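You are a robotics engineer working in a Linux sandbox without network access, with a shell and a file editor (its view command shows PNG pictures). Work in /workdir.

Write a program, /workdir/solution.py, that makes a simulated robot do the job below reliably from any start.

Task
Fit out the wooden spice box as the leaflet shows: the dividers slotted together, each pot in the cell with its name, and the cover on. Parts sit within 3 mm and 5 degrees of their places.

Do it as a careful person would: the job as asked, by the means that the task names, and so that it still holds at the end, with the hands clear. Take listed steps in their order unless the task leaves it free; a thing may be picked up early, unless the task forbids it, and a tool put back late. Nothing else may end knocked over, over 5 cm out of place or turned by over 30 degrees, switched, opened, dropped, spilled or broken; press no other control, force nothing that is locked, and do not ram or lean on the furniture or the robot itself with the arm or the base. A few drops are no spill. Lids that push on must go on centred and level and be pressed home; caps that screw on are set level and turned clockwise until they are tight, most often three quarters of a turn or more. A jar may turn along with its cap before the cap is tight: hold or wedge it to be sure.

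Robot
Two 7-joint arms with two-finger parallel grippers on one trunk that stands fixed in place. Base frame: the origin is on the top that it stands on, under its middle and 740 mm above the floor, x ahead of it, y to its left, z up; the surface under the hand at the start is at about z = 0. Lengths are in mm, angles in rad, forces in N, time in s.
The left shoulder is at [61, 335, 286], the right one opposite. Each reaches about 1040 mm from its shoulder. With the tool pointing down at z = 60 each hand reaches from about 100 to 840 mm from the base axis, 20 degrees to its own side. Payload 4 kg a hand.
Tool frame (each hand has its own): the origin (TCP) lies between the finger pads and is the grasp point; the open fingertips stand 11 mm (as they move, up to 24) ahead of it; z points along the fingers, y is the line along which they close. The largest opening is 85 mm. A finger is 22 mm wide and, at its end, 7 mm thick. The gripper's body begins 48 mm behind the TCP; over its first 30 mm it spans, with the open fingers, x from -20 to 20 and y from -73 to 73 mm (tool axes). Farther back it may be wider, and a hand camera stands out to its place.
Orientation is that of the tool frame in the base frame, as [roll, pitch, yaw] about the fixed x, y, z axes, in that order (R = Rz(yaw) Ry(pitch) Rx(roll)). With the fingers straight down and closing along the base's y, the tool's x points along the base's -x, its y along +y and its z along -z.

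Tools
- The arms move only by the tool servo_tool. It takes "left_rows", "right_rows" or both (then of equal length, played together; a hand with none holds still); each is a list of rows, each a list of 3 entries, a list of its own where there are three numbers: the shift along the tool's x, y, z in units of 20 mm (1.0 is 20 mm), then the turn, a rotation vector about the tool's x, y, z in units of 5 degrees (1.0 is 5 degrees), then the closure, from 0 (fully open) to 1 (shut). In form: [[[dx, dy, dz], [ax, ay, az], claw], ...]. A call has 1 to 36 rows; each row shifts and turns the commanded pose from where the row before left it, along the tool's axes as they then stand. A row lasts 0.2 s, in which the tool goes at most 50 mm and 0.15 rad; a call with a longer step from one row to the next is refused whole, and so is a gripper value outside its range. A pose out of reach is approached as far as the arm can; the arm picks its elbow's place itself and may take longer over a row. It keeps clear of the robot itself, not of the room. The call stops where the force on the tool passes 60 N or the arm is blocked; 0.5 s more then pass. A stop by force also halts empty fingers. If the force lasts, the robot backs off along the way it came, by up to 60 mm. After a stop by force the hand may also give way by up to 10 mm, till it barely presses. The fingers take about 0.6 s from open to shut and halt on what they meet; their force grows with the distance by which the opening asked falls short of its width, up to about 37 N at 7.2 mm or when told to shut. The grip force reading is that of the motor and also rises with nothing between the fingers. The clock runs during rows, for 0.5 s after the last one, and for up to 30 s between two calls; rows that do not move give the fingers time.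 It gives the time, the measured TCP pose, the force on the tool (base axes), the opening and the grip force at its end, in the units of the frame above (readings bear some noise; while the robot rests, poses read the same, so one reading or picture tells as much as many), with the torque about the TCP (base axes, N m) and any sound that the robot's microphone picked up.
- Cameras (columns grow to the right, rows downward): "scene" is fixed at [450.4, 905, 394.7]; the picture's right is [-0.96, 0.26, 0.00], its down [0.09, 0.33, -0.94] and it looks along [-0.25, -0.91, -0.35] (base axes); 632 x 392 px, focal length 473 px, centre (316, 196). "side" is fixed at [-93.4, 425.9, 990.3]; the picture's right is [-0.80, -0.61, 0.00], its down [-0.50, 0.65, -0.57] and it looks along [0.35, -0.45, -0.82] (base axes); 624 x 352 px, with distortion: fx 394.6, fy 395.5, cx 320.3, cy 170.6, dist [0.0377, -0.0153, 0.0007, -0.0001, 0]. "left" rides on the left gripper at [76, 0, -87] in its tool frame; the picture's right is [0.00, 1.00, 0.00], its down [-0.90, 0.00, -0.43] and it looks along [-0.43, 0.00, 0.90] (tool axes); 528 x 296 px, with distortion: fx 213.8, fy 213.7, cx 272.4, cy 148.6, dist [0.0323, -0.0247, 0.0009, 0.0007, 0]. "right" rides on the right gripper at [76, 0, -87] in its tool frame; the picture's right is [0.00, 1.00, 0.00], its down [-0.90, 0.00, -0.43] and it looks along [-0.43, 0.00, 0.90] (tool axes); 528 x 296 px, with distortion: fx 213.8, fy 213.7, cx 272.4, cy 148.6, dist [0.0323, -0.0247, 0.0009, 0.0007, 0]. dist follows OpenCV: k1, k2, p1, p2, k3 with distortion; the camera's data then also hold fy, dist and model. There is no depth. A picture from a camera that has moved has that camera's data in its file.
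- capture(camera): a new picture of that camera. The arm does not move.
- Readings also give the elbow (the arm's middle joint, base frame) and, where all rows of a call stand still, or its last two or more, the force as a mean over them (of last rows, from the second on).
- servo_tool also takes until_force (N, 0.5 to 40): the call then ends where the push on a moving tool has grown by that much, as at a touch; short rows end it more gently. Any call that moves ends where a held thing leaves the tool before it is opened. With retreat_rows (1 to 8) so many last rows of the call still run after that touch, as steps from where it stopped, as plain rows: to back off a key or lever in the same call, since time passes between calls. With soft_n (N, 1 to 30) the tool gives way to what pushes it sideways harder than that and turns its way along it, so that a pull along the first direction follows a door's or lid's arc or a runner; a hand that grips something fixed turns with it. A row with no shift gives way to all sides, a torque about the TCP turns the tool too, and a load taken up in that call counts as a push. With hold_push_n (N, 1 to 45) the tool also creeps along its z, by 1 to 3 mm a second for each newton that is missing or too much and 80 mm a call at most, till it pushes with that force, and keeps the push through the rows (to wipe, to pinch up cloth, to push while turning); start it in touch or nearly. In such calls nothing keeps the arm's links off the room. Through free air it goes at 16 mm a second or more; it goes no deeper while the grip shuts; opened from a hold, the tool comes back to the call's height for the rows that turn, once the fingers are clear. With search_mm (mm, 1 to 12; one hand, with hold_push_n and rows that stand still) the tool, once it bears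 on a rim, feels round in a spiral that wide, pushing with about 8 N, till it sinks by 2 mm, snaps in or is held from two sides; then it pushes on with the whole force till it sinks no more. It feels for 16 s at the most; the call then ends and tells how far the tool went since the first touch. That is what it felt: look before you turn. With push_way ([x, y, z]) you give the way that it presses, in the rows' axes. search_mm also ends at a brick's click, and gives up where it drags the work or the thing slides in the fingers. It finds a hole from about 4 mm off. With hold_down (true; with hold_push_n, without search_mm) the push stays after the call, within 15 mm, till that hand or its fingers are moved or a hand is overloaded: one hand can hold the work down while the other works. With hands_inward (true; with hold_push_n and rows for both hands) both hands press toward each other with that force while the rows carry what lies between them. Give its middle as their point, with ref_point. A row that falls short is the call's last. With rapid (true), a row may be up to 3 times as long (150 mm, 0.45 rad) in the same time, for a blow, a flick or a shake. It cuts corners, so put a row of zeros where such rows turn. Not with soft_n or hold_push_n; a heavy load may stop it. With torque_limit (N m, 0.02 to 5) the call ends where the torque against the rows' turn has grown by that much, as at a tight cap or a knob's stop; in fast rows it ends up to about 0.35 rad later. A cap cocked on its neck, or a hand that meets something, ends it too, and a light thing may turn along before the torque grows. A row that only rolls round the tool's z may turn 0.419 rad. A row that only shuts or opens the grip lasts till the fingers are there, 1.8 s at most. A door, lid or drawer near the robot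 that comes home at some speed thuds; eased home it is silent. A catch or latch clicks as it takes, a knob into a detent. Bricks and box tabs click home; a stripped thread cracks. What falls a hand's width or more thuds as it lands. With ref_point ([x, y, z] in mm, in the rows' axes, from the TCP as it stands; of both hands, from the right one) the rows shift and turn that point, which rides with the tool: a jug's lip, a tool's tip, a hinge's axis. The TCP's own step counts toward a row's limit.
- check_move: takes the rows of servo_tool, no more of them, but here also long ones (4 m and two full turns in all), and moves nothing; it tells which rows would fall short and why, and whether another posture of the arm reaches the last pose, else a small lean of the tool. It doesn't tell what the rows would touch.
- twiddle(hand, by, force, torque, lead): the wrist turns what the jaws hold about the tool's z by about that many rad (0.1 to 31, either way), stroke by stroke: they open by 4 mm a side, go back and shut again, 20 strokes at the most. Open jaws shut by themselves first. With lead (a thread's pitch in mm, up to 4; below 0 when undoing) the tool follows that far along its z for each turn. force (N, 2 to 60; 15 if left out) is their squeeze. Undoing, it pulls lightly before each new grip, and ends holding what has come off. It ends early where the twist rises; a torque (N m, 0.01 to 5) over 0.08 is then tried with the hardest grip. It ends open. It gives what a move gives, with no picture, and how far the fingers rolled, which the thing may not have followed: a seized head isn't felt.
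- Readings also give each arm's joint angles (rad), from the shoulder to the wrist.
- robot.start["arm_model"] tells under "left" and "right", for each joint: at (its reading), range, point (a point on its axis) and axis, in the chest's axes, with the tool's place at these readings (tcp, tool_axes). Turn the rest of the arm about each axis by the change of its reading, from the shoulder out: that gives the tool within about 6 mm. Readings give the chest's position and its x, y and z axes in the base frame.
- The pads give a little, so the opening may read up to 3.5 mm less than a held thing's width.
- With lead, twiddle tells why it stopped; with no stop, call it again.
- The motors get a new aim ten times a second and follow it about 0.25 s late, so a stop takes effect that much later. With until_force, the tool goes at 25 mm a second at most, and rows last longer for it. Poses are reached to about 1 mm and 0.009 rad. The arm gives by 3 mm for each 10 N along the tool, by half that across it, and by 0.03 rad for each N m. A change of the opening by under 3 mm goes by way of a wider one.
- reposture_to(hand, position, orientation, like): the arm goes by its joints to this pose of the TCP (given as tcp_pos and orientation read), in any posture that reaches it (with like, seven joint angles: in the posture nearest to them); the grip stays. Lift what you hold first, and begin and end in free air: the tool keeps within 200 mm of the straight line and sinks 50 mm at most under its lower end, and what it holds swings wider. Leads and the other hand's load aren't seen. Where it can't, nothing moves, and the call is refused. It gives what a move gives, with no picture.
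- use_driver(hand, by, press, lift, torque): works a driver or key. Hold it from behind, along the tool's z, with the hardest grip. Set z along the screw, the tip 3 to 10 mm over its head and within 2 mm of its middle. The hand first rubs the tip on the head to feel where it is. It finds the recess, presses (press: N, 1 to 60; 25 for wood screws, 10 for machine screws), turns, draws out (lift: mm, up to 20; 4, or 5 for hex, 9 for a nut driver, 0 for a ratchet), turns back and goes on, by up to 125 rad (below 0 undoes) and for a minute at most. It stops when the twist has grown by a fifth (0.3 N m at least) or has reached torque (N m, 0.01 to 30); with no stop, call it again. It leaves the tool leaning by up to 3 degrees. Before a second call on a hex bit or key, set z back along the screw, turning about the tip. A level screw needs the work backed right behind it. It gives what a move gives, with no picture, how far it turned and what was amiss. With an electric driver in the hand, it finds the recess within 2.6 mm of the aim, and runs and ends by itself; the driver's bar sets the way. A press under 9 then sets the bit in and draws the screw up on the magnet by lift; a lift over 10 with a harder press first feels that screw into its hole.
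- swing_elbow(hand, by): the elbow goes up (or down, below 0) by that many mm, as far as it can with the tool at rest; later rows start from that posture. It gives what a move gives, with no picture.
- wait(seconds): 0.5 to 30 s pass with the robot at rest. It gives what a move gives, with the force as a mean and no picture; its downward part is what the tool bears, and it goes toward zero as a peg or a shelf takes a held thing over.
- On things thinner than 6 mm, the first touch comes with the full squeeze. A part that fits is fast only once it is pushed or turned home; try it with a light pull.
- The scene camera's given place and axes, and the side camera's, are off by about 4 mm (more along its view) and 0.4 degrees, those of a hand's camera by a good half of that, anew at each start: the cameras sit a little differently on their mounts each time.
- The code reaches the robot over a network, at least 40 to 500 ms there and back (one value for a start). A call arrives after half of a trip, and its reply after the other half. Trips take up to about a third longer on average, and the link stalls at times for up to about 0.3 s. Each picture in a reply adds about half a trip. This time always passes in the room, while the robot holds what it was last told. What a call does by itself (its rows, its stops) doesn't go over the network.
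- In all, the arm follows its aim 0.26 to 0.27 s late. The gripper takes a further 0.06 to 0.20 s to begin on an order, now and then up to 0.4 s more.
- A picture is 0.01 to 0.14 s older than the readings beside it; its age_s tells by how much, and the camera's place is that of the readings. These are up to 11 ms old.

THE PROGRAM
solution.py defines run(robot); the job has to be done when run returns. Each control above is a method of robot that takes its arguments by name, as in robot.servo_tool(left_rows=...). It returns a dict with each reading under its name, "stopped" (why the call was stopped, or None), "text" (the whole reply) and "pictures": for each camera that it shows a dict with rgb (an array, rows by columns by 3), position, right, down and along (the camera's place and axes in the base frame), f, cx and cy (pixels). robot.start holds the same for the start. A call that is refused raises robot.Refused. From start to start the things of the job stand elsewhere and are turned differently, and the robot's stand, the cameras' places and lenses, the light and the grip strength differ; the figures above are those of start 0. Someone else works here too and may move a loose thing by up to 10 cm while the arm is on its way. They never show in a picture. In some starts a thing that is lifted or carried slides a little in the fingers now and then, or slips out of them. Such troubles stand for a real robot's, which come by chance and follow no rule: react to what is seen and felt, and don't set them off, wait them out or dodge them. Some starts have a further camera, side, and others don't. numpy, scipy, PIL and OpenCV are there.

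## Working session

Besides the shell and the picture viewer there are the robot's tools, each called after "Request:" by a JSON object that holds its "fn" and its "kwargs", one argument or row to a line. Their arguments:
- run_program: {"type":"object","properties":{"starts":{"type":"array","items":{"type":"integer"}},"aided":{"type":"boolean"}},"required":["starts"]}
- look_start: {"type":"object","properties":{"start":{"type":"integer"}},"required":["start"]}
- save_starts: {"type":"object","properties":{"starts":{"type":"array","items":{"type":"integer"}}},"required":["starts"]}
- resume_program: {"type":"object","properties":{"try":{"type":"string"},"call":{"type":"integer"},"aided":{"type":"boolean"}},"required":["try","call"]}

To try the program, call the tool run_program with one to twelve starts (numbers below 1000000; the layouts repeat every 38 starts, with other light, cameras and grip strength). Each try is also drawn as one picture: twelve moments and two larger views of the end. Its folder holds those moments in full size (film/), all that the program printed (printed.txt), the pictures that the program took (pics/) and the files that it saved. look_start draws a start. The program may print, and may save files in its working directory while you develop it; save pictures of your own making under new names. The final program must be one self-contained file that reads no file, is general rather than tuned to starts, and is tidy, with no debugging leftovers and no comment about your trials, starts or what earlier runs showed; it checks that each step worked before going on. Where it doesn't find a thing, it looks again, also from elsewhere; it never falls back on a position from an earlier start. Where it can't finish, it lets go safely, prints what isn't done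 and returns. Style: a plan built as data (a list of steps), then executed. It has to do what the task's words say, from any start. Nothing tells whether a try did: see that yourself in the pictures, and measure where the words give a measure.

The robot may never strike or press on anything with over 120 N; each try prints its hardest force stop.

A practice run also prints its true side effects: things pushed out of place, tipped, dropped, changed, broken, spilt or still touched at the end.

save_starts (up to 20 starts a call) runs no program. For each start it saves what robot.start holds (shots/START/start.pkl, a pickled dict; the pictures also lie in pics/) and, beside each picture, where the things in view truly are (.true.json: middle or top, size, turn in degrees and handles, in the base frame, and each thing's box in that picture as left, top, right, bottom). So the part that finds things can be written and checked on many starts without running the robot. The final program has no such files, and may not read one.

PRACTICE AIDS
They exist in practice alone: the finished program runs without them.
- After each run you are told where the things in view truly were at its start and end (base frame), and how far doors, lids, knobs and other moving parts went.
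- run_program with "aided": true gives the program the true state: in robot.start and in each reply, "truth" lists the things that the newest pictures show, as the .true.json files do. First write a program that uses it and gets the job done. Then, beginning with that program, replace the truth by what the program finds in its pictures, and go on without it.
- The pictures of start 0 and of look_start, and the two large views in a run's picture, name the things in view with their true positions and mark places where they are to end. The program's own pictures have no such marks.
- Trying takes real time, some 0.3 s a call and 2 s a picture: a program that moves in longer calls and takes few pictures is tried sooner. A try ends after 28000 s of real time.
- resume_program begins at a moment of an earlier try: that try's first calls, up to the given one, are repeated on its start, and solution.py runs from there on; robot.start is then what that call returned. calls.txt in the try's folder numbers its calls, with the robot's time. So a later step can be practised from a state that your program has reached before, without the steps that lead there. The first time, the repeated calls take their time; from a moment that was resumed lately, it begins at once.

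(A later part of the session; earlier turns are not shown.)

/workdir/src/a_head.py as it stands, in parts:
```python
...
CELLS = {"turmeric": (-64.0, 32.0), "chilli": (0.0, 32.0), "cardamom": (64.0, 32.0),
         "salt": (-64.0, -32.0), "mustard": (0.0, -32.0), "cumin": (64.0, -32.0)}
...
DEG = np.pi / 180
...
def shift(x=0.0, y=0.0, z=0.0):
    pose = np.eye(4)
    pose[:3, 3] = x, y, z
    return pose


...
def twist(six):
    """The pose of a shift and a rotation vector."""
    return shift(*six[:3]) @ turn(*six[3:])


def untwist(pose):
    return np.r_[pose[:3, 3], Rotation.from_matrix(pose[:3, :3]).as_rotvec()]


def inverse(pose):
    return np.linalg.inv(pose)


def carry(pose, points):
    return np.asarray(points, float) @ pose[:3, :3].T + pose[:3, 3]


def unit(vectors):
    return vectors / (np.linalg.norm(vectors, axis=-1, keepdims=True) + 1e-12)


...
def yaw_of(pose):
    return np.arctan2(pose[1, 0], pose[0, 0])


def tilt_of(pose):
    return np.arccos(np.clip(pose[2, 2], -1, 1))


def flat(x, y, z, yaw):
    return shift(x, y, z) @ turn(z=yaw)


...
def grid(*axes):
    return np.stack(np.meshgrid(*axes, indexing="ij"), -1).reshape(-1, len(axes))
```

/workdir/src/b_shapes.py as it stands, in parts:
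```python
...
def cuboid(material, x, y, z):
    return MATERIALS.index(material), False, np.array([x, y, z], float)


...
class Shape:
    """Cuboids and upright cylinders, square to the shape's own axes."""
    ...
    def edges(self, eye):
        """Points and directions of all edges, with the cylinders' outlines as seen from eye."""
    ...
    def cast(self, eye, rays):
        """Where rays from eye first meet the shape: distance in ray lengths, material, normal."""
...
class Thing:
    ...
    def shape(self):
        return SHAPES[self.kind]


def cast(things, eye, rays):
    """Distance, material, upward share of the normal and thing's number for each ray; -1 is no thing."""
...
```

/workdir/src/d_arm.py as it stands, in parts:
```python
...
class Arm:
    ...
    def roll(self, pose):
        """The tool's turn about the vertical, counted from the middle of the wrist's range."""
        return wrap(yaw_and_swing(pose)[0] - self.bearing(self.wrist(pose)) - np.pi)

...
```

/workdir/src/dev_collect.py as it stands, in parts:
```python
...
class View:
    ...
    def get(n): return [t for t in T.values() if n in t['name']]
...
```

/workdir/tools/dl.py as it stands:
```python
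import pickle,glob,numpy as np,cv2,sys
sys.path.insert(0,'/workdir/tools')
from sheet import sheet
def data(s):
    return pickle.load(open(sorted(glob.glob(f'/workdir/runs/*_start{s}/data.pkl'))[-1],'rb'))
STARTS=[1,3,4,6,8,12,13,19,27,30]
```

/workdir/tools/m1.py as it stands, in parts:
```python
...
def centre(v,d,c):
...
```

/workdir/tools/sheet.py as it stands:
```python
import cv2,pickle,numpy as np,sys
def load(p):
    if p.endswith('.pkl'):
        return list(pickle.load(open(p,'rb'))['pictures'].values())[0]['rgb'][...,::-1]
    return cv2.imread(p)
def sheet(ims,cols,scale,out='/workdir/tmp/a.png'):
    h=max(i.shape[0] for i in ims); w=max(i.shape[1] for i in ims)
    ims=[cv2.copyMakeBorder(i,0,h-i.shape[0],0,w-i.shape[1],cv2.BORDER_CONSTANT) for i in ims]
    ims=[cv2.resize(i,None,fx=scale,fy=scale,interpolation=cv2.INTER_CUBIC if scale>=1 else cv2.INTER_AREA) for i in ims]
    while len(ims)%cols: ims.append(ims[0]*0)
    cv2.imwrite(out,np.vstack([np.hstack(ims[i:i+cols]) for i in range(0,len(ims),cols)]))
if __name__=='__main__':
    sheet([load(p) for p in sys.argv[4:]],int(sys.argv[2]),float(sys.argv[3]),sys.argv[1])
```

```bash
cd /workdir && cat > src/c_sight.py <<'E'
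# ---------------------------------------------------------------------------------------------
# Pictures
# ---------------------------------------------------------------------------------------------
def fingertip(gap):
    """How far the fingertips stand ahead of the TCP at this opening."""
    return float(np.interp(gap, [0, 25, 50, 70, 85], [23.8, 22.8, 19.8, 15.5, 11.0]))


def tones(rgb):
    """Warmth, greenness and brightness of colours, on a log scale."""
    red, green, blue = np.moveaxis(np.log(rgb + 12.0), -1, 0)
    return np.stack([red - blue, green - (red + blue) / 2, np.log(rgb.mean(-1) + 12.0)], -1)


class Eye:
    """What is learnt about one hand's camera: how it really sits, and its colour cast."""

    def __init__(self):
        self.correction = np.eye(4)
        self.mounts, self.casts = [], []

    @property
    def mount(self):
        """The camera's nominal place on the tool, with the noise of the readings averaged out."""
        return self.mounts[0] @ twist(np.mean([untwist(inverse(self.mounts[0]) @ m) for m in self.mounts], 0))


class View:
    def __init__(self, picture, eye, tool, gap):
        self.eye = eye
        axes = np.array([picture["right"], picture["down"], picture["along"]]).T
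        self.given = shift(*picture["position"])
        self.given[:3, :3] = Rotation.from_matrix(axes).as_matrix()
        eye.mounts.append(inverse(tool) @ self.given)
        self.focal = np.array([picture["f"], picture.get("fy", picture["f"])])
        self.centre = np.array([picture["cx"], picture["cy"]])
        self.lens = picture.get("dist", [0.0] * 5)
        self.free = self.beside_fingers(picture["rgb"].shape[:2], gap)
        self.rgb = self.balanced(picture["rgb"].astype(np.float32))

    @property
    def camera(self):
        return self.given @ self.eye.correction

    @property
    def origin(self):
        return self.camera[:3, 3]

    @property
    def tool(self):
        """The tool's pose, finer than the arm reads it."""
        return self.given @ inverse(self.eye.mount)

    def beside_fingers(self, size, gap):
        free, tip = np.ones(size, np.uint8), fingertip(gap)
        for side in (-1, 1):
            for outline in ([(12, -1, 1), (12, 8, 1), (12, -1, -38), (12, 16, -38)],
                            [(14, 0, -36), (14, 20, -34), (20, -8, -55), (20, 42, -50), (20, 42, -75), (20, -8, -75)]):
                corners = [(s * x, side * (gap / 2 + out), tip + z) for x, out, z in outline for s in (-1, 1)]
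                pixels = self.project(carry(self.tool, corners), limit=1.7)[0]
                cv2.fillConvexPoly(free, cv2.convexHull(pixels.round().astype(np.int32)), 0)
        return cv2.erode(free, np.ones((5, 5), np.uint8), borderValue=0)

    def balanced(self, rgb):
        """The picture scaled so that the table, which is the bluest large area, is mid grey."""
        smooth = cv2.blur(rgb, (5, 5))[self.free > 0]
        smooth = smooth[(smooth.min(-1) > 0.6 * np.median(smooth)) & (smooth.max(-1) < 252)]
        warmth = np.log(smooth[:, 0] / smooth[:, 2])
        self.eye.casts.append(np.percentile(warmth, 5))
        bluest = max(np.median(self.eye.casts), np.percentile(warmth, 0.5))
        return rgb * (128 / np.median(smooth[warmth < bluest + 0.04], axis=0)).astype(np.float32)

    def project(self, points, limit=1.6):
        """Pixels of points in the base frame, and their depths."""
        local = carry(inverse(self.camera), points)
        x, y = np.moveaxis(local[..., :2] / np.maximum(local[..., 2:], 1.0), -1, 0)
        k1, k2, p1, p2, k3 = self.lens
        r2 = np.minimum(x * x + y * y, limit ** 2)
        scale = 1 + r2 * (k1 + r2 * (k2 + r2 * k3))
        bent = np.stack([x * scale + 2 * p1 * x * y + p2 * (r2 + 2 * x * x),
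                         y * scale + p1 * (r2 + 2 * y * y) + 2 * p2 * x * y], -1)
        return bent * self.focal + self.centre, local[..., 2]

    def sample(self, image, points):
        """An image's values at points in the base frame, and whether each point is in the picture."""
        pixels, depth = self.project(points)
        pixels = np.where(depth[..., None] > 20, pixels, -9).astype(np.float32)
        rows = pixels.reshape(-1, pixels.shape[-2], 2)
        values = cv2.remap(image, rows, None, cv2.INTER_LINEAR, borderMode=cv2.BORDER_REPLICATE)
        seen = cv2.remap(self.free, rows, None, cv2.INTER_NEAREST) > 0
        return values.reshape(depth.shape + image.shape[2:]), seen.reshape(depth.shape)


E
cat > tools/lib.py <<'E'
import sys; sys.path.insert(0,'/workdir/tools')
from dl import *
import glob as _g
for _f in sorted(_g.glob('/workdir/src/[a-z]_*.py')): exec(compile(open(_f).read(),_f,'exec'))
np.set_printoptions(precision=2,suppress=True,linewidth=200)
def views(s):
    d=data(s); E={'left':Eye(),'right':Eye()}; out=[]
    for l in d['log']:
        v=View(l['pic'],E[l['side']],l['pose'],l['gap']); v.tag=l['tag']; v.side=l['side']; v.raw=l['pic']['rgb']; out.append(v)
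    return out,d['truth']
def tpose(t): return flat(t['centre'][0],t['centre'][1],t['foot_top_z'][0],t['yaw']*DEG)
def show(v,k=1.0): return np.clip(v.rgb[...,::-1]*k,0,255).astype(np.uint8)
E
sed -i '/^def fingertip/,/^$/d' src/d_arm.py; sed -n 34,46p src/d_arm.py
python3 - <<'E'
import sys; sys.path.insert(0,'/workdir/tools')
from lib import *
ims=[]
for s in (1,6,13,19):
    vs,T=views(s)
    for v in (vs[0],vs[4],vs[-1]):
        im=show(v); im[v.free==0]=im[v.free==0]//2+np.uint8([0,0,90]); ims.append(im)
import glob
for f in sorted(glob.glob('/workdir/runs/00[4-7]_*/x_*.pkl')):
    d=pickle.load(open(f,'rb'))
    print(f,d.keys()) if 'left_finger_gap' not in d and 0 else 0
sheet(ims,3,1.2,'/workdir/tmp/a.png')
E
ls runs/007_start2 runs/005_start2 runs/004_start0 | head -70 | tr '\n' ' '
```

```text
def wall(normal, offset):
    return lambda points: offset - points @ np.array(normal, float)



def hand_balls(gap):
    """Fingers, links, body, camera and wrist as rows of x, y, z, radius, margins included."""
    tip = fingertip(gap)
    balls = [(x, side * (gap / 2 + r), tip - back, r)
             for side in (-1, 1) for x in (-7.5, 0, 7.5)
             for back, r in ((4, 4), (10, 4.5), (17, 5.5), (25, 7), (34, 9))]
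    balls += [(0, side * (gap / 2 + out), z, 24)
runs/004_start0: calls.txt film film.png pics printed.txt solution.py x_box1.pkl x_box2.pkl x_cov1.pkl x_cov2.pkl x_div1.pkl x_div2.pkl x_leaf.pkl x_leafB0.pkl x_leafB1.pkl x_leafT0.pkl x_leafT1.pkl x_pots1.pkl x_pots2.pkl x_pots3.pkl  runs/005_start2: calls.txt film film.png pics printed.txt solution.py x_claw1.pkl x_claw10.pkl x_claw3.pkl x_claw5.pkl x_claw7.pkl x_claw9.pkl  runs/007_start2: calls.txt film film.png pics printed.txt solution.py 
```

View /workdir/tmp/a.png

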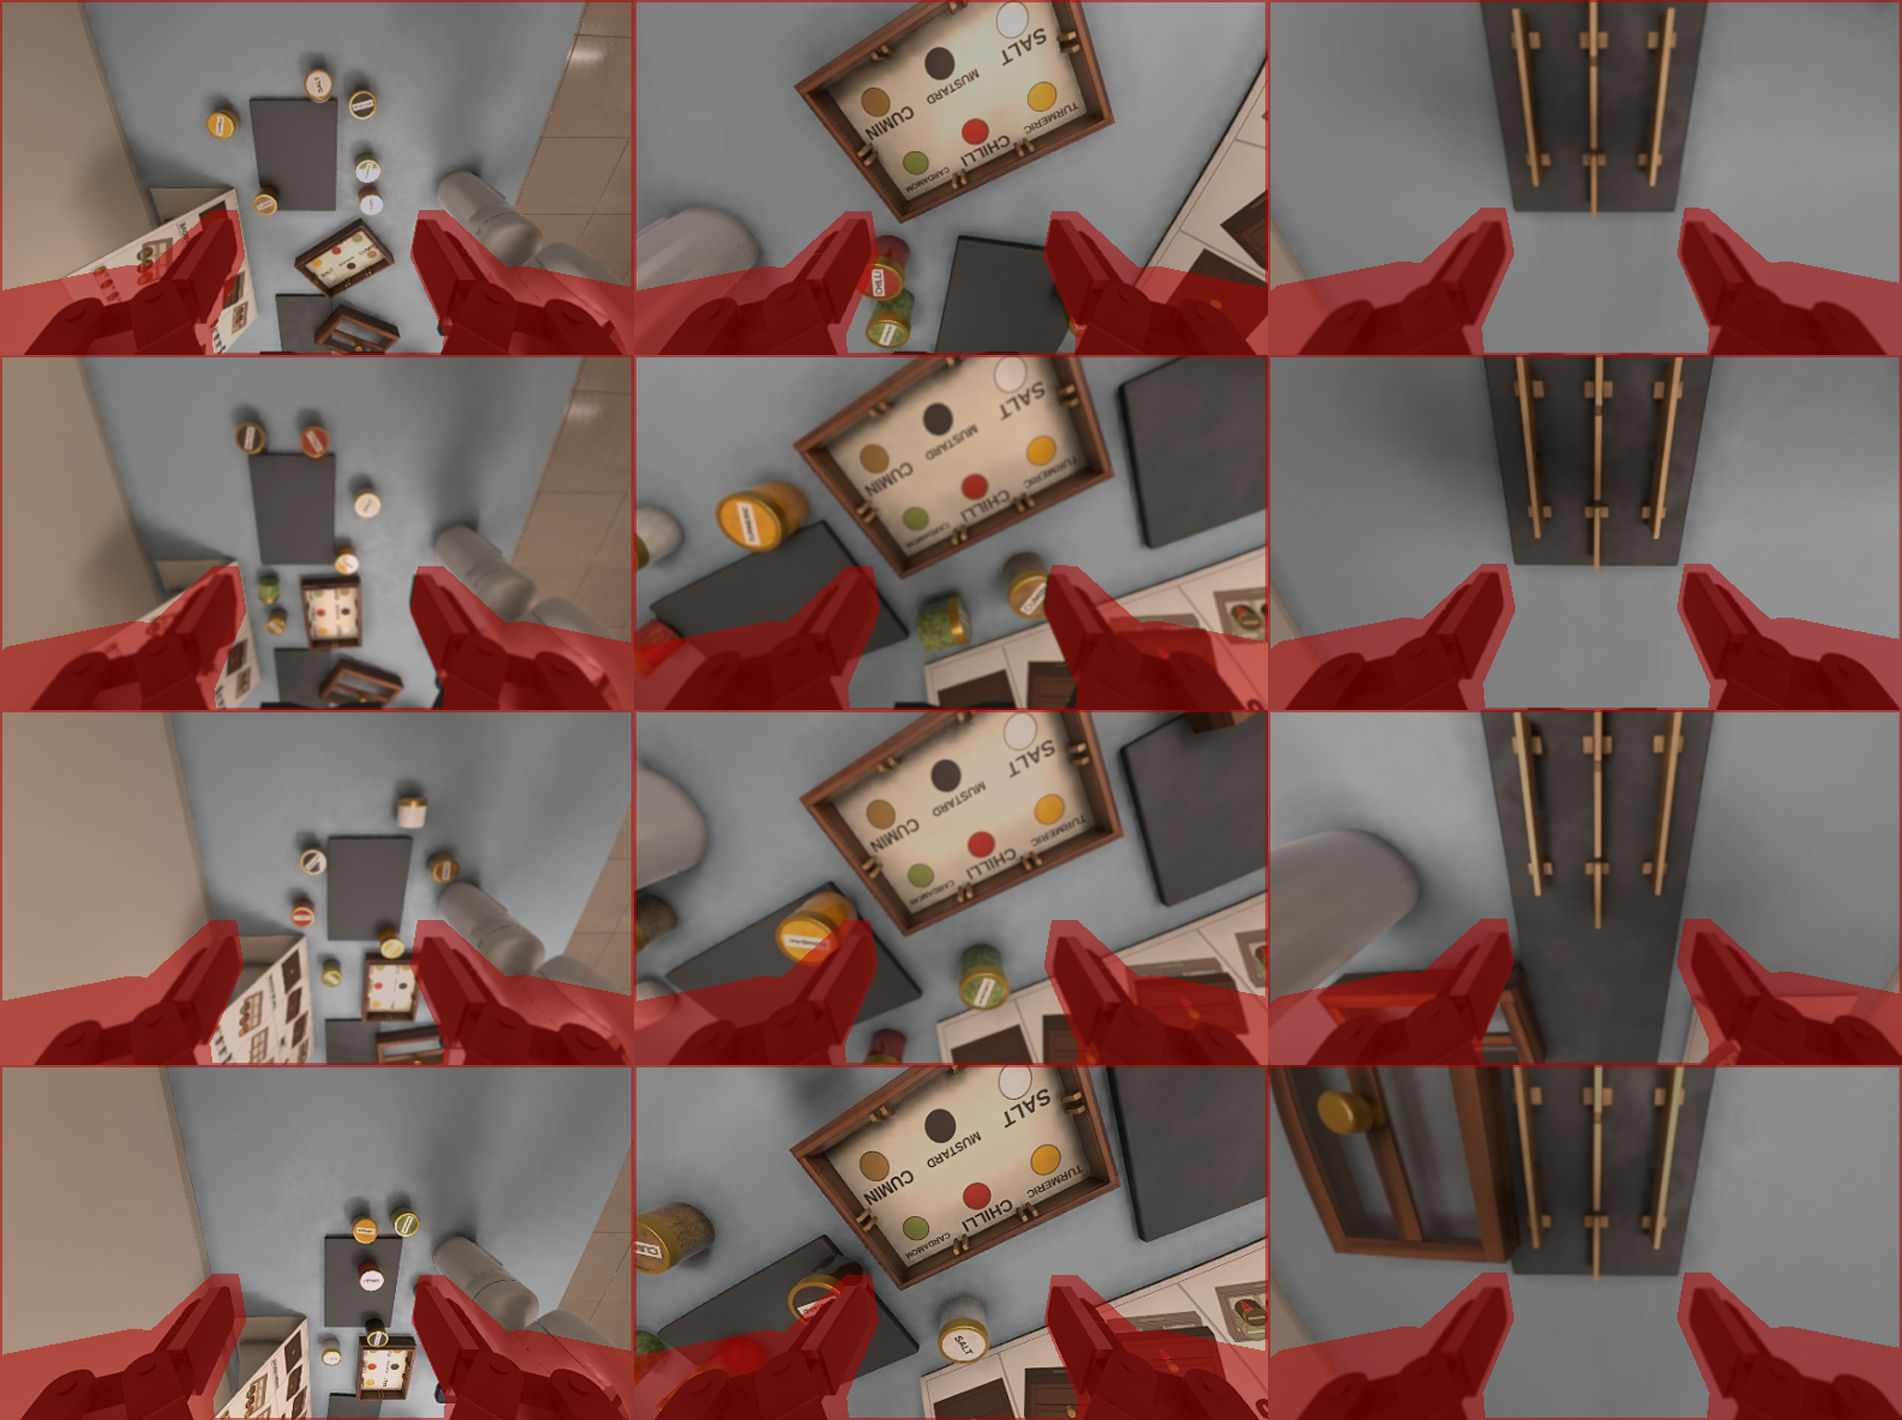

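```bash
cd /workdir && cat >> tools/lib.py <<'E'
def pixel_rays(v,step=1):
    h,w=v.free.shape; uv=grid(np.arange(0,h,step),np.arange(0,w,step))[:,::-1].astype(np.float64)
    K=np.array([[v.focal[0],0,v.centre[0]],[0,v.focal[1],v.centre[1]],[0,0,1]])
    xy=cv2.undistortPoints(uv[:,None],K,np.array(v.lens,float))[:,0]
    return np.c_[xy,np.ones(len(xy))]@v.camera[:3,:3].T
KIND={'wooden spice box':'box','glazed cover':'cover','long divider':'long','short divider':'short',**{n+' pot':n for n in CELLS}}
def true_things(T):
    out=[]
    for t in T:
        if t['name'] in KIND:
            k=KIND[t['name']]; P=tpose(t)
            if k in('long','short'): P=P@shift(z=26)
            if k=='cover': P[2,3]=t['centre'][2]-29.5
            th=Thing(k,P); th.t=t; out.append(th)
    return out
E
cat > tools/c2.py <<'E'
import sys; sys.path.insert(0,'/workdir/tools')
from lib import *
SHAPES['jb']=Shape([cuboid('board',(-125,125),(-85,85),(0,12))]); SHAPES['db']=Shape([cuboid('board',(-225,225),(-80,80),(0,12))])
S={}
for s in STARTS:
    vs,T=views(s); th=true_things(T)
    th+=[Thing({'jar board':'jb','divider board':'db'}[t['name']],tpose(t)) for t in T if 'board' in t['name']]
    for v in vs[4:]:
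        rays=pixel_rays(v); d,m,up,o=cast(th,v.origin,rays); sh=v.free.shape
        P=v.origin+rays*np.where(o<0,-v.origin[2]/rays[:,2],d)[:,None]
        t=tones(v.rgb).reshape(-1,3)
        lab=(m*2+(up>.5)+100*(o+1)).reshape(sh).astype(np.float32)
        k=np.ones((3,3),np.uint8) if v.tag=='dividers' else np.ones((5,5),np.uint8)
        ok=((cv2.erode(lab,k)==cv2.dilate(lab,k))&(v.free>0)).ravel()
        ok3=((cv2.erode(lab,np.ones((3,3)))==cv2.dilate(lab,np.ones((3,3))))&(v.free>0)).ravel()
        for n,x in enumerate(th):
            if x.kind in CELLS and (x.t['tilt']>2 or v.tag!=x.t['name']): continue
            if x.kind in('box','cover') and v.tag!=x.kind: continue
            if x.kind in('long','short') and v.tag!='dividers': continue
            L=carry(inverse(x.pose),P)
            for mm in set(m[o==n]):
                for u in(0,1):
                    sel=(ok3 if MATERIALS[mm]=='brass' else ok)&(o==n)&(m==mm)&((up>.5)==u)
                    if x.kind in CELLS and mm>=6 and u: sel&=np.abs(L[:,1])>9
                    key=(MATERIALS[mm],'pot' if x.kind in CELLS else x.kind,u)
                    i=np.flatnonzero(sel)
                    if len(i): S.setdefault(key,[]).append(t[np.random.choice(i,min(len(i),300))])
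        c=v.origin[:2]; sel=np.flatnonzero(ok&(o<0)&(np.linalg.norm(P[:,:2]-c,axis=1)<90))
        if len(sel): S.setdefault(('table','',1),[]).append(t[np.random.choice(sel,300)])
for k in sorted(S):
    a=np.vstack(S[k]); q=np.percentile(a,[5,25,50,75,95],axis=0)
    print('%-26s %5d'%(k,len(a)),q[:,0],q[:,1],q[:,2]-np.log(140))
pickle.dump(S,open('/workdir/tmp/tones.pkl','wb'))
E
python3 tools/c2.py
```

```text
Traceback (most recent call last):
  File "/workdir/tools/c2.py", line 7, in <module>
    th+=[Thing({'jar board':'jb','divider board':'db'}[t['name']],tpose(t)) for t in T if 'board' in t['name']]
               ~~~~~~~~~~~~~~~~~~~~~~~~~~~~~~~~~~~~~~~^^^^^^^^^^^
KeyError: 'pan board'
```

```bash
cd /workdir && sed -i "s/if 'board' in t\['name'\]\]/if t['name'] in ('jar board','divider board')]/" tools/c2.py && python3 tools/c2.py
```

```text
('beech', 'box', 0)          789 [0.36 0.57 0.65 0.7  0.83] [-0.01  0.    0.02  0.03  0.06] [-1.29 -0.97 -0.71 -0.51 -0.18]
('beech', 'box', 1)            1 [0.6 0.6 0.6 0.6 0.6] [-0.09 -0.09 -0.09 -0.09 -0.09] [-0.41 -0.41 -0.41 -0.41 -0.41]
('beech', 'long', 0)        3091 [0.18 0.51 0.63 0.72 0.78] [-0.02  0.    0.02  0.03  0.05] [-1.2  -1.08 -0.96 -0.81 -0.42]
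('beech', 'long', 1)        6000 [0.24 0.5  0.56 0.6  0.69] [-0.01  0.01  0.02  0.03  0.05] [-1.12 -0.67 -0.28 -0.13 -0.01]
('beech', 'short', 0)      10074 [0.25 0.53 0.65 0.73 0.81] [-0.02  0.01  0.02  0.04  0.06] [-1.29 -1.11 -0.99 -0.77  0.04]
('beech', 'short', 1)      11344 [0.17 0.47 0.54 0.6  0.78] [-0.01  0.01  0.02  0.03  0.05] [-0.92 -0.58 -0.2  -0.    0.11]
('board', 'db', 0)          5433 [-0.02  0.02  0.06  0.09  0.12] [-0.02 -0.    0.01  0.02  0.04] [-1.56 -1.43 -1.28 -1.06 -0.56]
('board', 'db', 1)         24256 [0.1  0.12 0.13 0.15 0.24] [-0.03 -0.02 -0.01 -0.    0.01] [-0.99 -0.74 -0.6  -0.51 -0.37]
('board', 'jb', 0)          4740 [-0.01  0.05  0.08  0.11  0.17] [-0.02 -0.01  0.    0.01  0.03] [-1.47 -1.26 -1.08 -0.86 -0.61]
('board', 'jb', 1)         39168 [0.09 0.11 0.12 0.13 0.15] [-0.02 -0.01 -0.01 -0.    0.01] [-0.91 -0.71 -0.58 -0.46 -0.36]
('brass', 'cover', 1)       6000 [0.23 0.55 0.84 1.05 1.17] [-0.01  0.11  0.19  0.24  0.27] [-0.75 -0.38 -0.09  0.09  0.24]
('brass', 'pot', 0)         4059 [0.36 0.77 0.92 1.03 1.27] [0.03 0.15 0.21 0.25 0.3 ] [-1.02 -0.7  -0.56 -0.43  0.02]
('brass', 'pot', 1)        26551 [0.05 0.29 0.66 0.98 1.22] [-0.01  0.02  0.12  0.19  0.27] [-0.86 -0.46 -0.21  0.05  0.37]
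('cardamom', 'box', 1)      4880 [0.46 0.53 0.57 0.6  0.62] [0.13 0.22 0.24 0.26 0.28] [-0.35 -0.28 -0.22 -0.14  0.08]
('cardamom', 'pot', 0)      1200 [0.09 0.13 0.22 0.44 0.67] [0.05 0.08 0.1  0.2  0.3 ] [-1.28 -1.05 -0.72 -0.52 -0.37]
('cardamom', 'pot', 1)      4800 [0.39 0.54 0.61 0.68 0.88] [0.11 0.24 0.28 0.33 0.39] [-0.68 -0.45 -0.32 -0.2   0.13]
('chilli', 'box', 1)        5382 [0.68 1.07 1.13 1.2  1.3 ] [-0.39 -0.37 -0.36 -0.34 -0.15] [-0.47 -0.39 -0.35 -0.28 -0.13]
('chilli', 'pot', 0)        1200 [0.25 0.35 0.46 0.76 0.98] [-0.33 -0.22 -0.17 -0.11  0.13] [-1.15 -0.71 -0.54 -0.44 -0.38]
('chilli', 'pot', 1)        3600 [0.86 1.07 1.24 1.49 1.88] [-0.42 -0.39 -0.36 -0.3   0.02] [-0.68 -0.57 -0.48 -0.39 -0.24]
('cumin', 'box', 1)         4997 [0.57 0.76 0.82 0.88 0.9 ] [0.03 0.08 0.09 0.1  0.11] [-0.43 -0.32 -0.27 -0.21 -0.06]
('cumin', 'pot', 0)         1800 [0.07 0.26 0.41 0.5  0.56] [-0.02 -0.01  0.    0.02  0.03] [-1.15 -0.94 -0.81 -0.68 -0.48]
('cumin', 'pot', 1)         6000 [0.57 0.72 0.84 0.97 1.07] [0.   0.03 0.07 0.11 0.17] [-0.7  -0.51 -0.42 -0.31 -0.08]
('mustard', 'box', 1)       5315 [0.28 0.31 0.32 0.34 0.37] [-0.07 -0.06 -0.05 -0.05 -0.01] [-0.88 -0.75 -0.67 -0.62 -0.47]
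('mustard', 'pot', 1)       4800 [0.25 0.3  0.37 0.46 0.92] [-0.08 -0.06 -0.05 -0.03  0.17] [-1.49 -1.19 -0.85 -0.67 -0.21]
('paper', 'box', 1)         6000 [0.13 0.26 0.29 0.31 0.35] [-0.01 -0.    0.    0.01  0.03] [-0.42  0.03  0.21  0.28  0.36]
('salt', 'pot', 0)           600 [0.09 0.12 0.17 0.26 0.54] [-0.02 -0.01 -0.01 -0.    0.05] [-0.86 -0.52 -0.41 -0.26 -0.1 ]
('salt', 'pot', 1)          3900 [0.05 0.21 0.22 0.24 0.53] [-0.03 -0.03 -0.02 -0.02  0.06] [-0.12  0.14  0.26  0.35  0.45]
('table', '', 1)           47700 [-0.01  0.    0.01  0.03  0.09] [-0.02 -0.01 -0.    0.    0.01] [-0.54 -0.22 -0.07  0.04  0.16]
('turmeric', 'box', 1)      5861 [0.73 1.13 1.33 1.5  1.67] [0.1  0.27 0.33 0.38 0.45] [-0.18 -0.11 -0.06 -0.01  0.06]
('turmeric', 'pot', 0)      1200 [0.34 0.5  0.7  1.   1.34] [-0.03 -0.    0.04  0.15  0.26] [-1.18 -0.82 -0.54 -0.37 -0.23]
('turmeric', 'pot', 1)      5400 [0.76 1.31 1.55 2.22 2.74] [0.13 0.26 0.36 0.66 0.9 ] [-0.4  -0.25 -0.14 -0.04  0.17]
('walnut', 'box', 0)        6000 [0.44 0.51 0.58 0.64 0.74] [-0.06 -0.04 -0.03 -0.02 -0.01] [-1.33 -1.03 -0.89 -0.78 -0.58]
('walnut', 'box', 1)        6000 [0.09 0.41 0.54 0.64 0.77] [-0.09 -0.08 -0.07 -0.06 -0.02] [-0.82 -0.6  -0.45 -0.29 -0.11]
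('walnut', 'cover', 0)       578 [0.21 0.38 0.51 0.58 0.85] [-0.1  -0.08 -0.07 -0.05 -0.01] [-1.28 -1.14 -0.91 -0.82 -0.47]
('walnut', 'cover', 1)      6000 [0.21 0.44 0.52 0.63 0.8 ] [-0.09 -0.08 -0.07 -0.06 -0.04] [-0.72 -0.53 -0.41 -0.31 -0.17]
```

```bash
cd /workdir && python3 - <<'E'
s=open('src/c_sight.py').read()
s=s.replace('''class Eye:''','''# Against a grey table: least and most warmth, the greenness at each, its spread, least and most brightness.
PALETTE = {"table": (-0.06, 0.05, 0.0, 0.0, 0.025, -0.8, 0.3),
           "board": (0.06, 0.16, -0.005, -0.01, 0.022, -1.6, -0.4),
           "walnut": (0.4, 0.85, -0.06, -0.065, 0.035, -1.4, -0.2),
           "beech": (0.45, 0.85, 0.02, 0.025, 0.028, -1.2, 0.25),
           "paper": (0.2, 0.35, -0.005, 0.005, 0.025, -0.25, 0.8),
           "brass": (0.6, 1.4, 0.13, 0.29, 0.06, -0.9, 0.4),
           "turmeric": (1.1, 2.8, 0.2, 0.85, 0.12, -0.6, 0.2),
           "chilli": (0.5, 1.9, -0.2, -0.47, 0.08, -0.9, -0.1),
           "cardamom": (0.3, 0.8, 0.13, 0.36, 0.05, -0.9, 0.1),
           "salt": (0.15, 0.26, -0.02, -0.025, 0.02, -0.4, 0.8),
           "mustard": (0.25, 0.45, -0.045, -0.06, 0.03, -1.7, -0.5),
           "cumin": (0.5, 1.05, 0.02, 0.12, 0.035, -0.9, -0.2)}
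TONE_RANGES = np.array([PALETTE[name] for name in MATERIALS], np.float32)


def likeness(tone, material):
    """From 0 to 1, how well tones suit a material, given by name or by numbers."""
    number = MATERIALS.index(material) if isinstance(material, str) else material
    cold, warm, green_cold, green_warm, spread, dark, light = np.moveaxis(TONE_RANGES[number], -1, 0)
    warmth, green, bright = np.moveaxis(tone, -1, 0)
    nearest = np.clip(warmth, cold, warm)
    off = (((warmth - nearest) / (0.025 + 0.15 * np.abs(nearest))) ** 2
           + ((green - green_cold - (green_warm - green_cold) * (nearest - cold) / (warm - cold)) / spread) ** 2
           + ((bright - np.clip(bright, dark, light)) / 0.15) ** 2)
    return np.exp(-off / 2)


def background(tone):
    return np.maximum(likeness(tone, "table"), likeness(tone, "board"))


class Eye:''')
s=s.replace("np.log(rgb.mean(-1) + 12.0)]","np.log((rgb.mean(-1) + 12.0) / 140)]")
s+='''# ---------------------------------------------------------------------------------------------
# Fitting a shape's edges to pictures
# ---------------------------------------------------------------------------------------------
ON_TABLE = np.array([30, 30, 0.02, 1e-4, 1e-4, 0.3])         # how far each of the six ways may give
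ANYHOW = np.array([30, 30, 30, 0.3, 0.3, 0.3])
MOUNT_ERROR = np.array([2.5, 2.5, 4.0, 0.005, 0.005, 0.005])


def find_edges(view, thing, others, reach):
    """Look across each visible edge of a thing, by up to reach pixels, for the edge in the picture.

    Gives the edges' points, the directions across them in pixels per mm, the misses in pixels,
    and weights, which are zero where no fitting edge shows.
    """
    eye = view.origin
    points, tangents = thing.shape.edges(carry(inverse(thing.pose), eye))
    points, tangents = carry(thing.pose, points), tangents @ thing.pose[:3, :3].T
    seen = view.sample(view.free, points)[1]
    points, across = points[seen], unit(np.cross(tangents[seen], points[seen] - eye))
    if not seen.any():
        return points, across, np.zeros(0), np.zeros(0)
    pixels = view.project(points)[0]
    along = unit(view.project(points + 0.1 * tangents[seen])[0] - pixels)
    moved = view.project(points + 0.1 * across)[0] - pixels
    scale = 10 * np.abs(along[:, 0] * moved[:, 1] - along[:, 1] * moved[:, 0]) + 1e-6
    pixel = across / scale[:, None]
    rays = points + np.array([-2, -0.05, 0.05, 2])[:, None, None] * pixel - eye
    depth, material, upward, owner = (a.reshape(4, -1) for a in cast([thing, *others], eye, rays.reshape(-1, 3)))
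    face = material * 2 + (upward > 0.7)
    front = depth[1:3].min(0)
    keep = ((np.abs(front - 1) * np.linalg.norm(rays[1], axis=-1) < 2.5) & (face[1] != face[2])
            & (face[0] == face[1]) & (face[2] == face[3]) & (owner[1:3] == 0).any(0))
    if not keep.any():
        return points[keep], across[keep], np.zeros(0), np.zeros(0)
    points, pixel, material, upward = points[keep], pixel[keep], material[1:3, keep], upward[1:3, keep]
    steps = np.arange(-reach - 3, reach + 3.1, 0.5)
    rgb, seen = view.sample(view.rgb, points[:, None] + steps[:, None] * pixel[:, None])
    slope = 2 * gaussian_filter1d(rgb, 1.4, axis=1, order=1)
    strength = np.linalg.norm(slope, axis=-1)
    tone = tones(rgb)
    like = likeness(tone[None], material[..., None])
    like = np.where(material[..., None] == 0, 1 - like[::-1], like)
    suits = (0.2 + np.roll(like[0], 4, 1)) * (0.2 + np.roll(like[1], -4, 1)) / 1.44
    shaded = (material[0] == material[1])[:, None]
    suits *= np.where(shaded, 0.5 * (slope.sum(-1) * (upward[1] - upward[0])[:, None] > 0), 1)
    peak = (strength >= np.roll(strength, 1, 1)) & (strength >= np.roll(strength, -1, 1)) & (np.abs(steps) <= reach)
    worth = suits * strength / (strength + 15) * (peak & seen & np.roll(seen, 4, 1) & np.roll(seen, -4, 1))
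    best = (worth * np.exp(-0.5 * (steps / reach) ** 2)).argmax(1).clip(1, len(steps) - 2)
    each = np.arange(len(best))
    before, top, after = (strength[each, best + k] for k in (-1, 0, 1))
    miss = steps[best] + 0.25 * ((after - before) / (2 * top - before - after + 1e-6)).clip(-1, 1)
    return points, (across * scale[:, None])[keep], miss, worth[each, best] * (top > 3)


def fit(thing, views, others=(), freedom=ON_TABLE, reaches=(6, 4, 2.5, 2), calibrate=None):
    """Move a thing till its edges lie on those in the views; with calibrate, correct that eye too.

    Gives the share of the thing's visible edges that were found in place.
    """
    start, found = thing.pose, 0.0
    for reach in reaches:
        slopes, misses, weights = [], [], []
        for view in views:
            points, across, miss, weight = find_edges(view, thing, others, reach)
            slope = [np.c_[across @ pose[:3, :3], np.cross(points - pose[:3, 3], across) @ pose[:3, :3]]
                     for pose in (thing.pose, view.camera)]
            slopes.append(np.c_[slope[0], -slope[1] * (view.eye is calibrate)])
            misses.append(miss)
            weights.append(weight)
        slope, miss, weight = np.vstack(slopes), np.concatenate(misses), np.concatenate(weights)
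        if len(miss) < 12:
            return 0.0
        drift = np.r_[untwist(inverse(start) @ thing.pose), untwist(calibrate.correction if calibrate else np.eye(4))]
        stiffness, step = 1 / np.r_[freedom, MOUNT_ERROR] ** 2, np.zeros(12)
        for width in reach * np.array([0.8, 0.5, 0.35, 0.25, 0.25]):
            trust = weight / (1 + ((miss - slope @ step) / width) ** 2) ** 2
            step = np.linalg.solve((slope.T * trust) @ slope + np.diag(stiffness),
                                   (slope.T * trust) @ miss - stiffness * drift)
        thing.pose = thing.pose @ twist(step[:6])
        if calibrate:
            calibrate.correction = calibrate.correction @ twist(step[6:])
        found = np.mean((np.abs(miss - slope @ step) < 1) & (weight > 0.06))
    return found


'''
open('src/c_sight.py','w').write(s)
E
cat >> tools/lib.py <<'E'
def overlay(v,things,others=(),k=3,reach=2.5,crop=True,pad=12):
    im=cv2.resize(show(v,1.2),None,fx=k,fy=k,interpolation=cv2.INTER_CUBIC); allp=[]
    for th in things:
        P,A,m,w=find_edges(v,th,[o for o in list(others)+list(things) if o is not th],reach)
        if not len(P): continue
        uv=(v.project(P)[0]+.5)*k-.5; q=(v.project(P+m[:,None]*A/(A*A).sum(1)[:,None])[0]+.5)*k-.5; allp.append(uv)
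        for a,b,ww,mm in zip(uv,q,w,m):
            c=(255,0,0) if ww<=.06 else (0,255,0) if abs(mm)<1 else (0,0,255)
            cv2.circle(im,tuple((a*16).astype(int)),14,c,-1,cv2.LINE_AA,4)
            if ww>.06: cv2.line(im,tuple((a*16).astype(int)),tuple((b*16).astype(int)),c,1,cv2.LINE_AA,4)
    if crop and allp:
        a=np.vstack(allp); lo=np.maximum(a.min(0)-pad*k,0).astype(int); hi=(a.max(0)+pad*k).astype(int); im=im[lo[1]:hi[1],lo[0]:hi[0]]
    return im
def pv(P): return np.r_[P[:3,3],yaw_of(P)/DEG,tilt_of(P)/DEG]
E
cat > tools/f1.py <<'E'
import sys,time; sys.path.insert(0,'/workdir/tools')
from lib import *
ims=[]
for s in STARTS:
    vs,T=views(s); th=true_things(T); box=[t for t in th if t.kind=='box'][0]; P0=box.pose
    bv=[v for v in vs if v.tag=='box']; e=bv[0].eye; t0=time.time()
    q=fit(box,bv,calibrate=e,reaches=(8,6,4,2.5,2,2)); c=untwist(e.correction)
    print(s,'q %.2f'%q,pv(box.pose)-pv(P0),c[:3],c[3:]/DEG,'%.2fs'%(time.time()-t0),end=' | ')
    for v in bv+[vs[3]]:
        b=Thing('box',box.pose); q=fit(b,[v]); print('%.2f'%q,(pv(b.pose)-pv(box.pose))[[0,1,3]],end='')
    print()
    if s in(1,6): ims+=[overlay(v,[box]) for v in bv]
sheet(ims,2,1,'/workdir/tmp/a.png')
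E
python3 tools/f1.py
```

```text
1 q 0.91 [ 0.05  0.58 -0.   -0.09  0.  ] [ 1.29  0.54 -2.68] [ 0.09 -0.02 -0.02] 0.92s | 0.92 [-0. -0.  0.]0.90 [ 0. -0. -0.]0.84 [ 0.16 -0.36 -0.09]
3 q 0.90 [-0.41  0.87 -0.   -0.45  0.  ] [ 1.51  3.49 -1.14] [-0.13  0.04  0.01] 0.71s | 0.91 [-0.   -0.   -0.01]0.89 [0.   0.   0.01]0.90 [ 0.8  -0.33  0.11]
4 q 0.92 [-0.27  0.16 -0.   -0.16  0.  ] [-0.83  1.65 -0.24] [-0.1  -0.18 -0.08] 0.69s | 0.94 [ 0.   -0.   -0.01]0.90 [-0.   -0.    0.01]0.94 [-0.17 -1.18 -0.02]
6 q 0.86 [-0.27 -0.1  -0.    0.21  0.  ] [ 1.85  0.19 -5.03] [-0.02  0.15  0.06] 0.78s | 0.86 [-0.01 -0.    0.04]0.86 [ 0.02  0.01 -0.04]0.95 [ 0.5  -1.62 -0.11]
8 q 0.91 [ 0.48 -1.06 -0.   -0.09  0.  ] [-0.52  1.64  0.35] [-0.01  0.02  0.02] 0.69s | 0.92 [-0.01 -0.01  0.05]0.92 [-0.   -0.   -0.02]0.92 [ 0.01 -0.12  0.06]
12 q 0.91 [0.05 1.36 0.   0.22 0.  ] [2.75 1.11 1.89] [-0.09  0.06  0.01] 0.72s | 0.92 [0.01 0.   0.01]0.91 [-0.    0.   -0.02]0.92 [ 0.36 -0.43 -0.04]
13 q 0.90 [ 0.05  0.84  0.   -0.05  0.  ] [-0.61 -1.8  -0.17] [ 0.17 -0.12 -0.05] 0.77s | 0.90 [-0.    0.    0.02]0.91 [ 0.   -0.01 -0.02]0.72 [-1.12 -0.38  0.03]
19 q 0.89 [ 0.76  0.95  0.   -0.05  0.  ] [ 1.67 -0.2  -0.12] [0.03 0.14 0.05] 0.67s | 0.90 [-0.   -0.    0.01]0.89 [ 0.  0. -0.]0.92 [ 1.27  0.45 -0.08]
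27 q 0.94 [-0.26  1.06 -0.   -0.51  0.  ] [ 0.57 -2.51 -3.09] [ 0.06 -0.11 -0.06] 1.02s | 0.95 [ 0.   -0.    0.01]0.93 [-0.   -0.   -0.01]0.97 [-0.14 -1.49 -0.04]
30 q 0.92 [-0.23  1.41 -0.   -0.28  0.  ] [ 1.3   2.28 -1.66] [0.01 0.04 0.01] 0.91s | 0.93 [0.   0.01 0.01]0.90 [-0.   -0.01 -0.02]0.84 [ 0.54 -1.12 -0.06]
```

View /workdir/tmp/a.png

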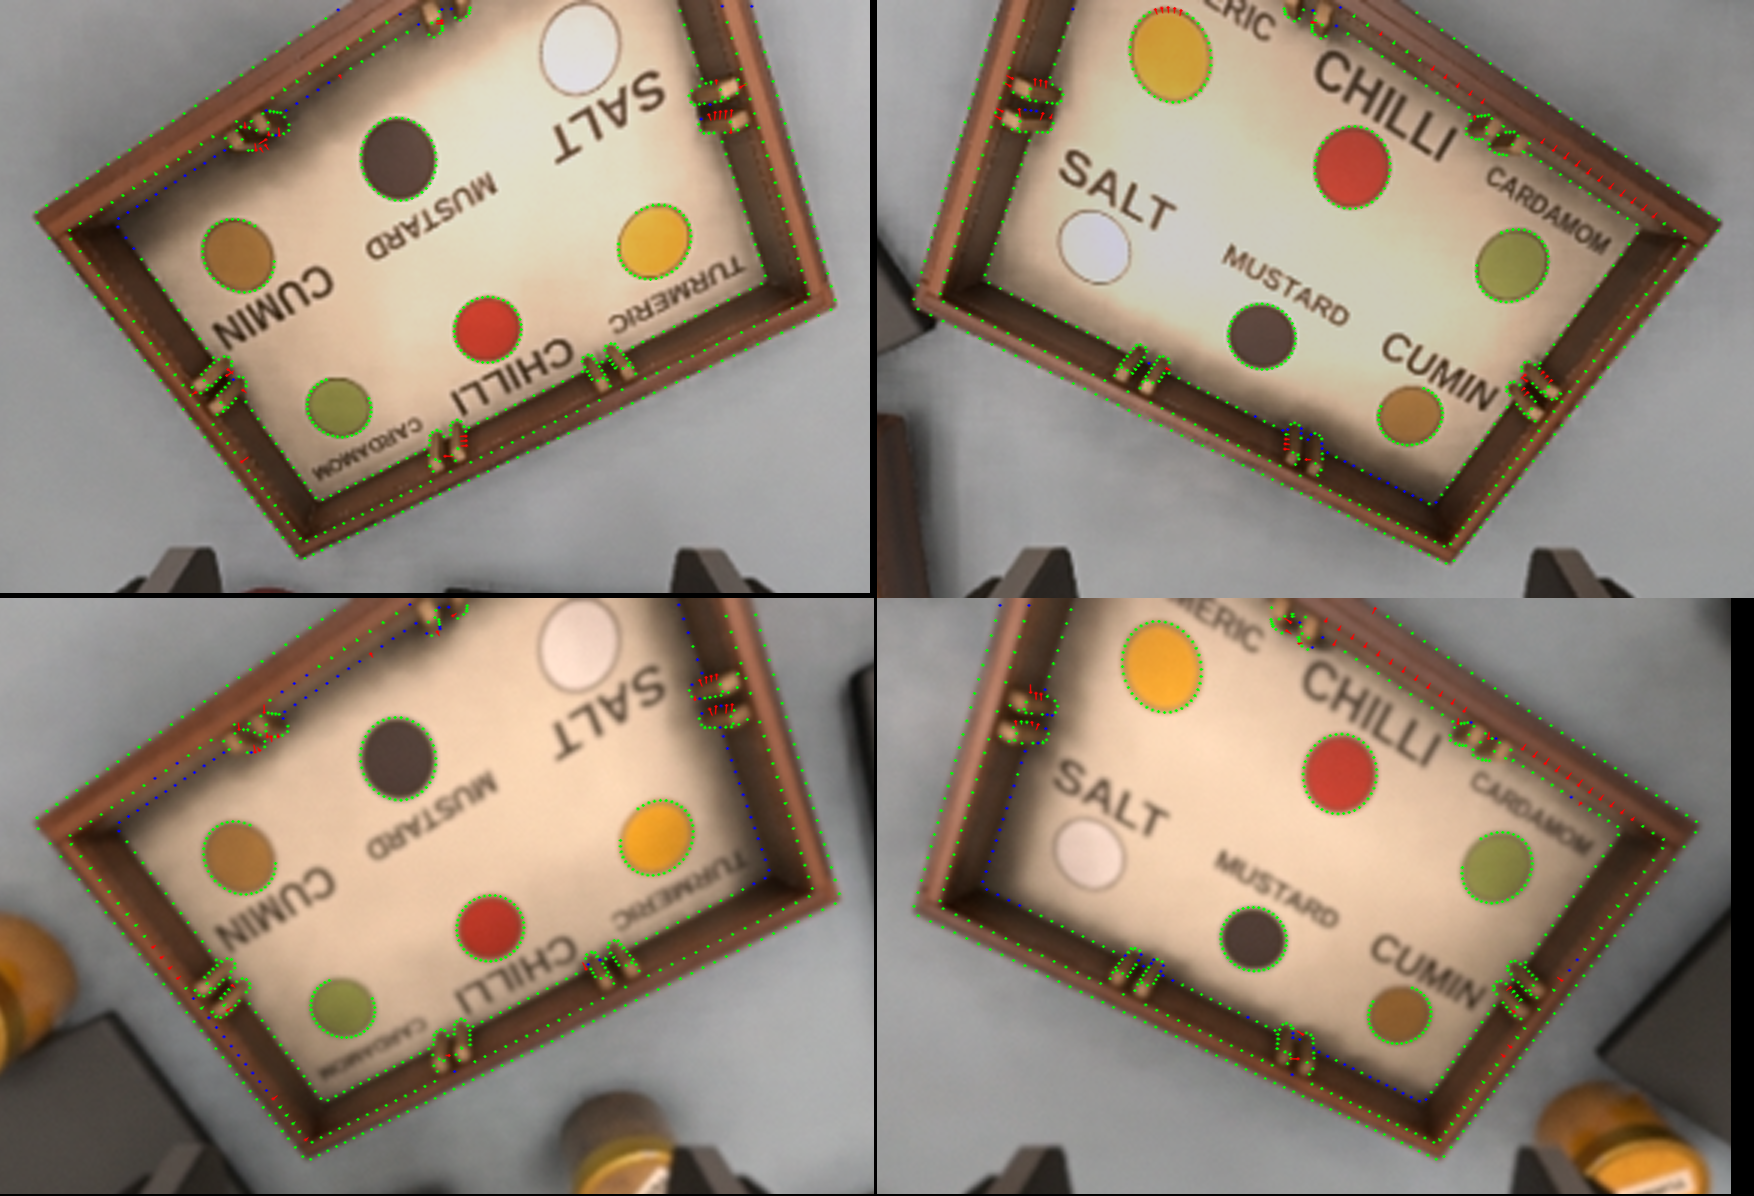

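```bash
cd /workdir && cat >> tools/lib.py <<'E'
def calibrated(s):
    vs,T=views(s); th=true_things(T); box=[t for t in th if t.kind=='box'][0]
    bv=[v for v in vs if v.tag=='box']; e=bv[0].eye
    fit(box,bv,calibrate=e,reaches=(8,6,4,2.5)); fit(box,bv+[v for v in vs if v.side=='right' and v.tag!='box'],[t for t in th if t is not box],calibrate=e,reaches=(3,2,2))
    return vs,T,th,box
E
cat > tools/f2.py <<'E'
import sys,time; sys.path.insert(0,'/workdir/tools')
from lib import *
ims=[]; cal={}
for s in STARTS:
    vs,T,th,box=calibrated(s); c=untwist(vs[0].eye.correction); cal[s]=vs[0].eye.correction
    print(s,pv(box.pose)-pv(tpose(box.t)),c[:3],c[3:]/DEG)
    for t in th:
        if t.kind in CELLS and t.t['tilt']<2:
            bv=[v for v in vs if v.tag==t.t['name']]; P0=t.pose
            q=fit(t,bv,freedom=ANYHOW*[1,1,1,1,1,1e-3]); print('   %-9s q %.2f'%(t.kind,q),pv(t.pose@shift(z=48))-pv(P0@shift(z=48)))
            if s in (1,6,13,19,30): ims+=[overlay(v,[t],k=4,pad=5)[:330,:330] for v in bv]
sheet(ims[:42],7,.85,'/workdir/tmp/a.png'); pickle.dump(cal,open('/workdir/tmp/cal.pkl','wb'))
E
python3 tools/f2.py
```

```text
1 [ 0.07  0.57 -0.   -0.03  0.  ] [ 1.53  0.56 -2.74] [ 0.08 -0.05 -0.09]
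   turmeric  q 0.80 [-0.1   1.07 -2.28 -0.11  5.8 ]
   chilli    q 0.77 [-0.05  0.44 -1.78  0.    1.06]
   cardamom  q 0.81 [-0.17  0.29 -1.83  0.01  1.7 ]
   mustard   q 0.84 [-0.73  0.62 -3.34  0.03  4.1 ]
   cumin     q 0.80 [-0.06  0.76 -3.11  0.12  5.2 ]
3 [-0.36  0.85 -0.   -0.39  0.  ] [ 1.1   3.26 -1.19] [-0.18  0.16 -0.01]
   turmeric  q 0.79 [-0.12  1.26 -1.39 -0.17  6.64]
   chilli    q 0.83 [-0.67  0.73 -2.    0.    1.04]
   cardamom  q 0.65 [-0.61  0.37 -3.7  -0.02  5.2 ]
   salt      q 0.79 [-0.94  1.06 -2.62  0.05  2.6 ]
   mustard   q 0.78 [ 0.35  1.2  -3.16 -0.09  7.24]
   cumin     q 0.77 [-0.99  1.03 -4.35  0.16  6.17]
4 [-0.36  0.16 -0.   -0.03  0.  ] [-0.87  0.93 -0.41] [-0.29 -0.12 -0.23]
   turmeric  q 0.86 [-0.55  0.51 -2.43 -0.02  1.7 ]
   salt      q 1.00 [-0.2   0.04 -5.08 -0.03  2.12]
   mustard   q 0.70 [-0.81  0.88 -3.82 -0.04  7.34]
   cumin     q 0.74 [-0.86  0.7  -3.38  0.02  4.12]
6 [-0.23 -0.12 -0.    0.34  0.  ] [ 1.76 -0.5  -5.34] [-0.21  0.21 -0.06]
   turmeric  q 0.82 [ 0.23 -1.09 -2.85  0.01  1.51]
   salt      q 0.87 [ 0.23 -0.6  -2.04 -0.01  1.79]
   cumin     q 0.77 [ 0.36 -0.79 -2.08  0.03  3.06]
8 [ 0.45 -1.12 -0.   -0.02  0.  ] [-0.57  1.59  0.11] [-0.02  0.08 -0.08]
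   turmeric  q 0.70 [-0.71 -1.64 -3.34  0.06  3.45]
   chilli    q 0.91 [-0.82 -0.92 -2.92 -0.02  3.58]
   cardamom  q 0.79 [-0.29 -1.08 -2.71  0.    1.71]
   salt      q 0.79 [-1.02 -1.47 -3.53 -0.11  5.51]
   mustard   q 0.73 [-0.83 -0.5  -0.97  0.12  8.1 ]
   cumin     q 0.74 [ 0.57 -0.1  -2.05  0.05  4.72]
12 [ 0.11  1.37 -0.    0.41  0.  ] [2.78 0.85 1.78] [-0.15  0.11 -0.16]
   turmeric  q 0.86 [-0.41  0.51 -2.74  0.01  1.1 ]
   chilli    q 0.81 [-0.37  0.4  -2.34  0.1   3.76]
   cardamom  q 0.78 [ 0.04  0.36 -2.2   0.05  3.45]
   cumin     q 0.83 [ 0.2   1.33 -2.2   0.23  7.22]
13 [-0.02  0.81 -0.    0.11  0.  ] [ 0.19 -2.04 -0.36] [ 0.09 -0.26 -0.26]
   turmeric  q 0.69 [ 0.08  0.42 -1.98 -0.    1.09]
   chilli    q 0.83 [-0.39  0.28 -2.39 -0.17  5.4 ]
   cardamom  q 0.73 [ 0.14  0.54 -1.92  0.03  4.06]
   mustard   q 0.88 [ 0.24  0.31 -3.09  0.04  2.94]
   cumin     q 0.70 [-0.52  0.65 -2.2  -0.    1.16]
19 [ 0.65  0.92 -0.    0.04  0.  ] [ 1.07  0.   -0.21] [0.09 0.28 0.04]
   chilli    q 0.85 [ 0.33  0.29 -2.64  0.01  1.66]
   cardamom  q 0.75 [ 0.13  0.97 -2.03  0.    1.43]
   salt      q 0.73 [ 0.15  1.09 -2.54  0.19  8.24]
   mustard   q 0.81 [-0.13  1.26 -4.39 -0.12  5.19]
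   cumin     q 0.74 [ 0.26  1.   -1.78  0.    0.92]
27 [-0.27  0.94 -0.   -0.26  0.  ] [ 1.   -3.47 -3.15] [-0.2  -0.14 -0.35]
   turmeric  q 0.72 [-0.15  1.25 -1.3   0.09  7.65]
   cardamom  q 0.79 [ 0.47  0.81 -1.79  0.03  6.59]
   salt      q 0.83 [ 0.27  1.41 -4.39  0.04  3.16]
   mustard   q 0.72 [ 0.43  1.24 -3.97 -0.    6.28]
   cumin     q 0.82 [-0.25  0.61 -1.71 -0.01  1.29]
30 [-0.26  1.34 -0.   -0.12  0.  ] [ 1.09  2.17 -1.88] [-0.03  0.16 -0.16]
   turmeric  q 0.81 [-0.59  0.86 -2.64 -0.02  2.8 ]
   cardamom  q 0.75 [ 0.08  1.12 -3.13 -0.07  6.66]
   salt      q 0.74 [-0.68  1.12 -3.71  0.16  5.71]
   mustard   q 0.76 [-0.07  0.8  -3.42 -0.03  2.01]
   cumin     q 0.84 [-0.48  0.6  -4.09 -0.09  5.16]
```

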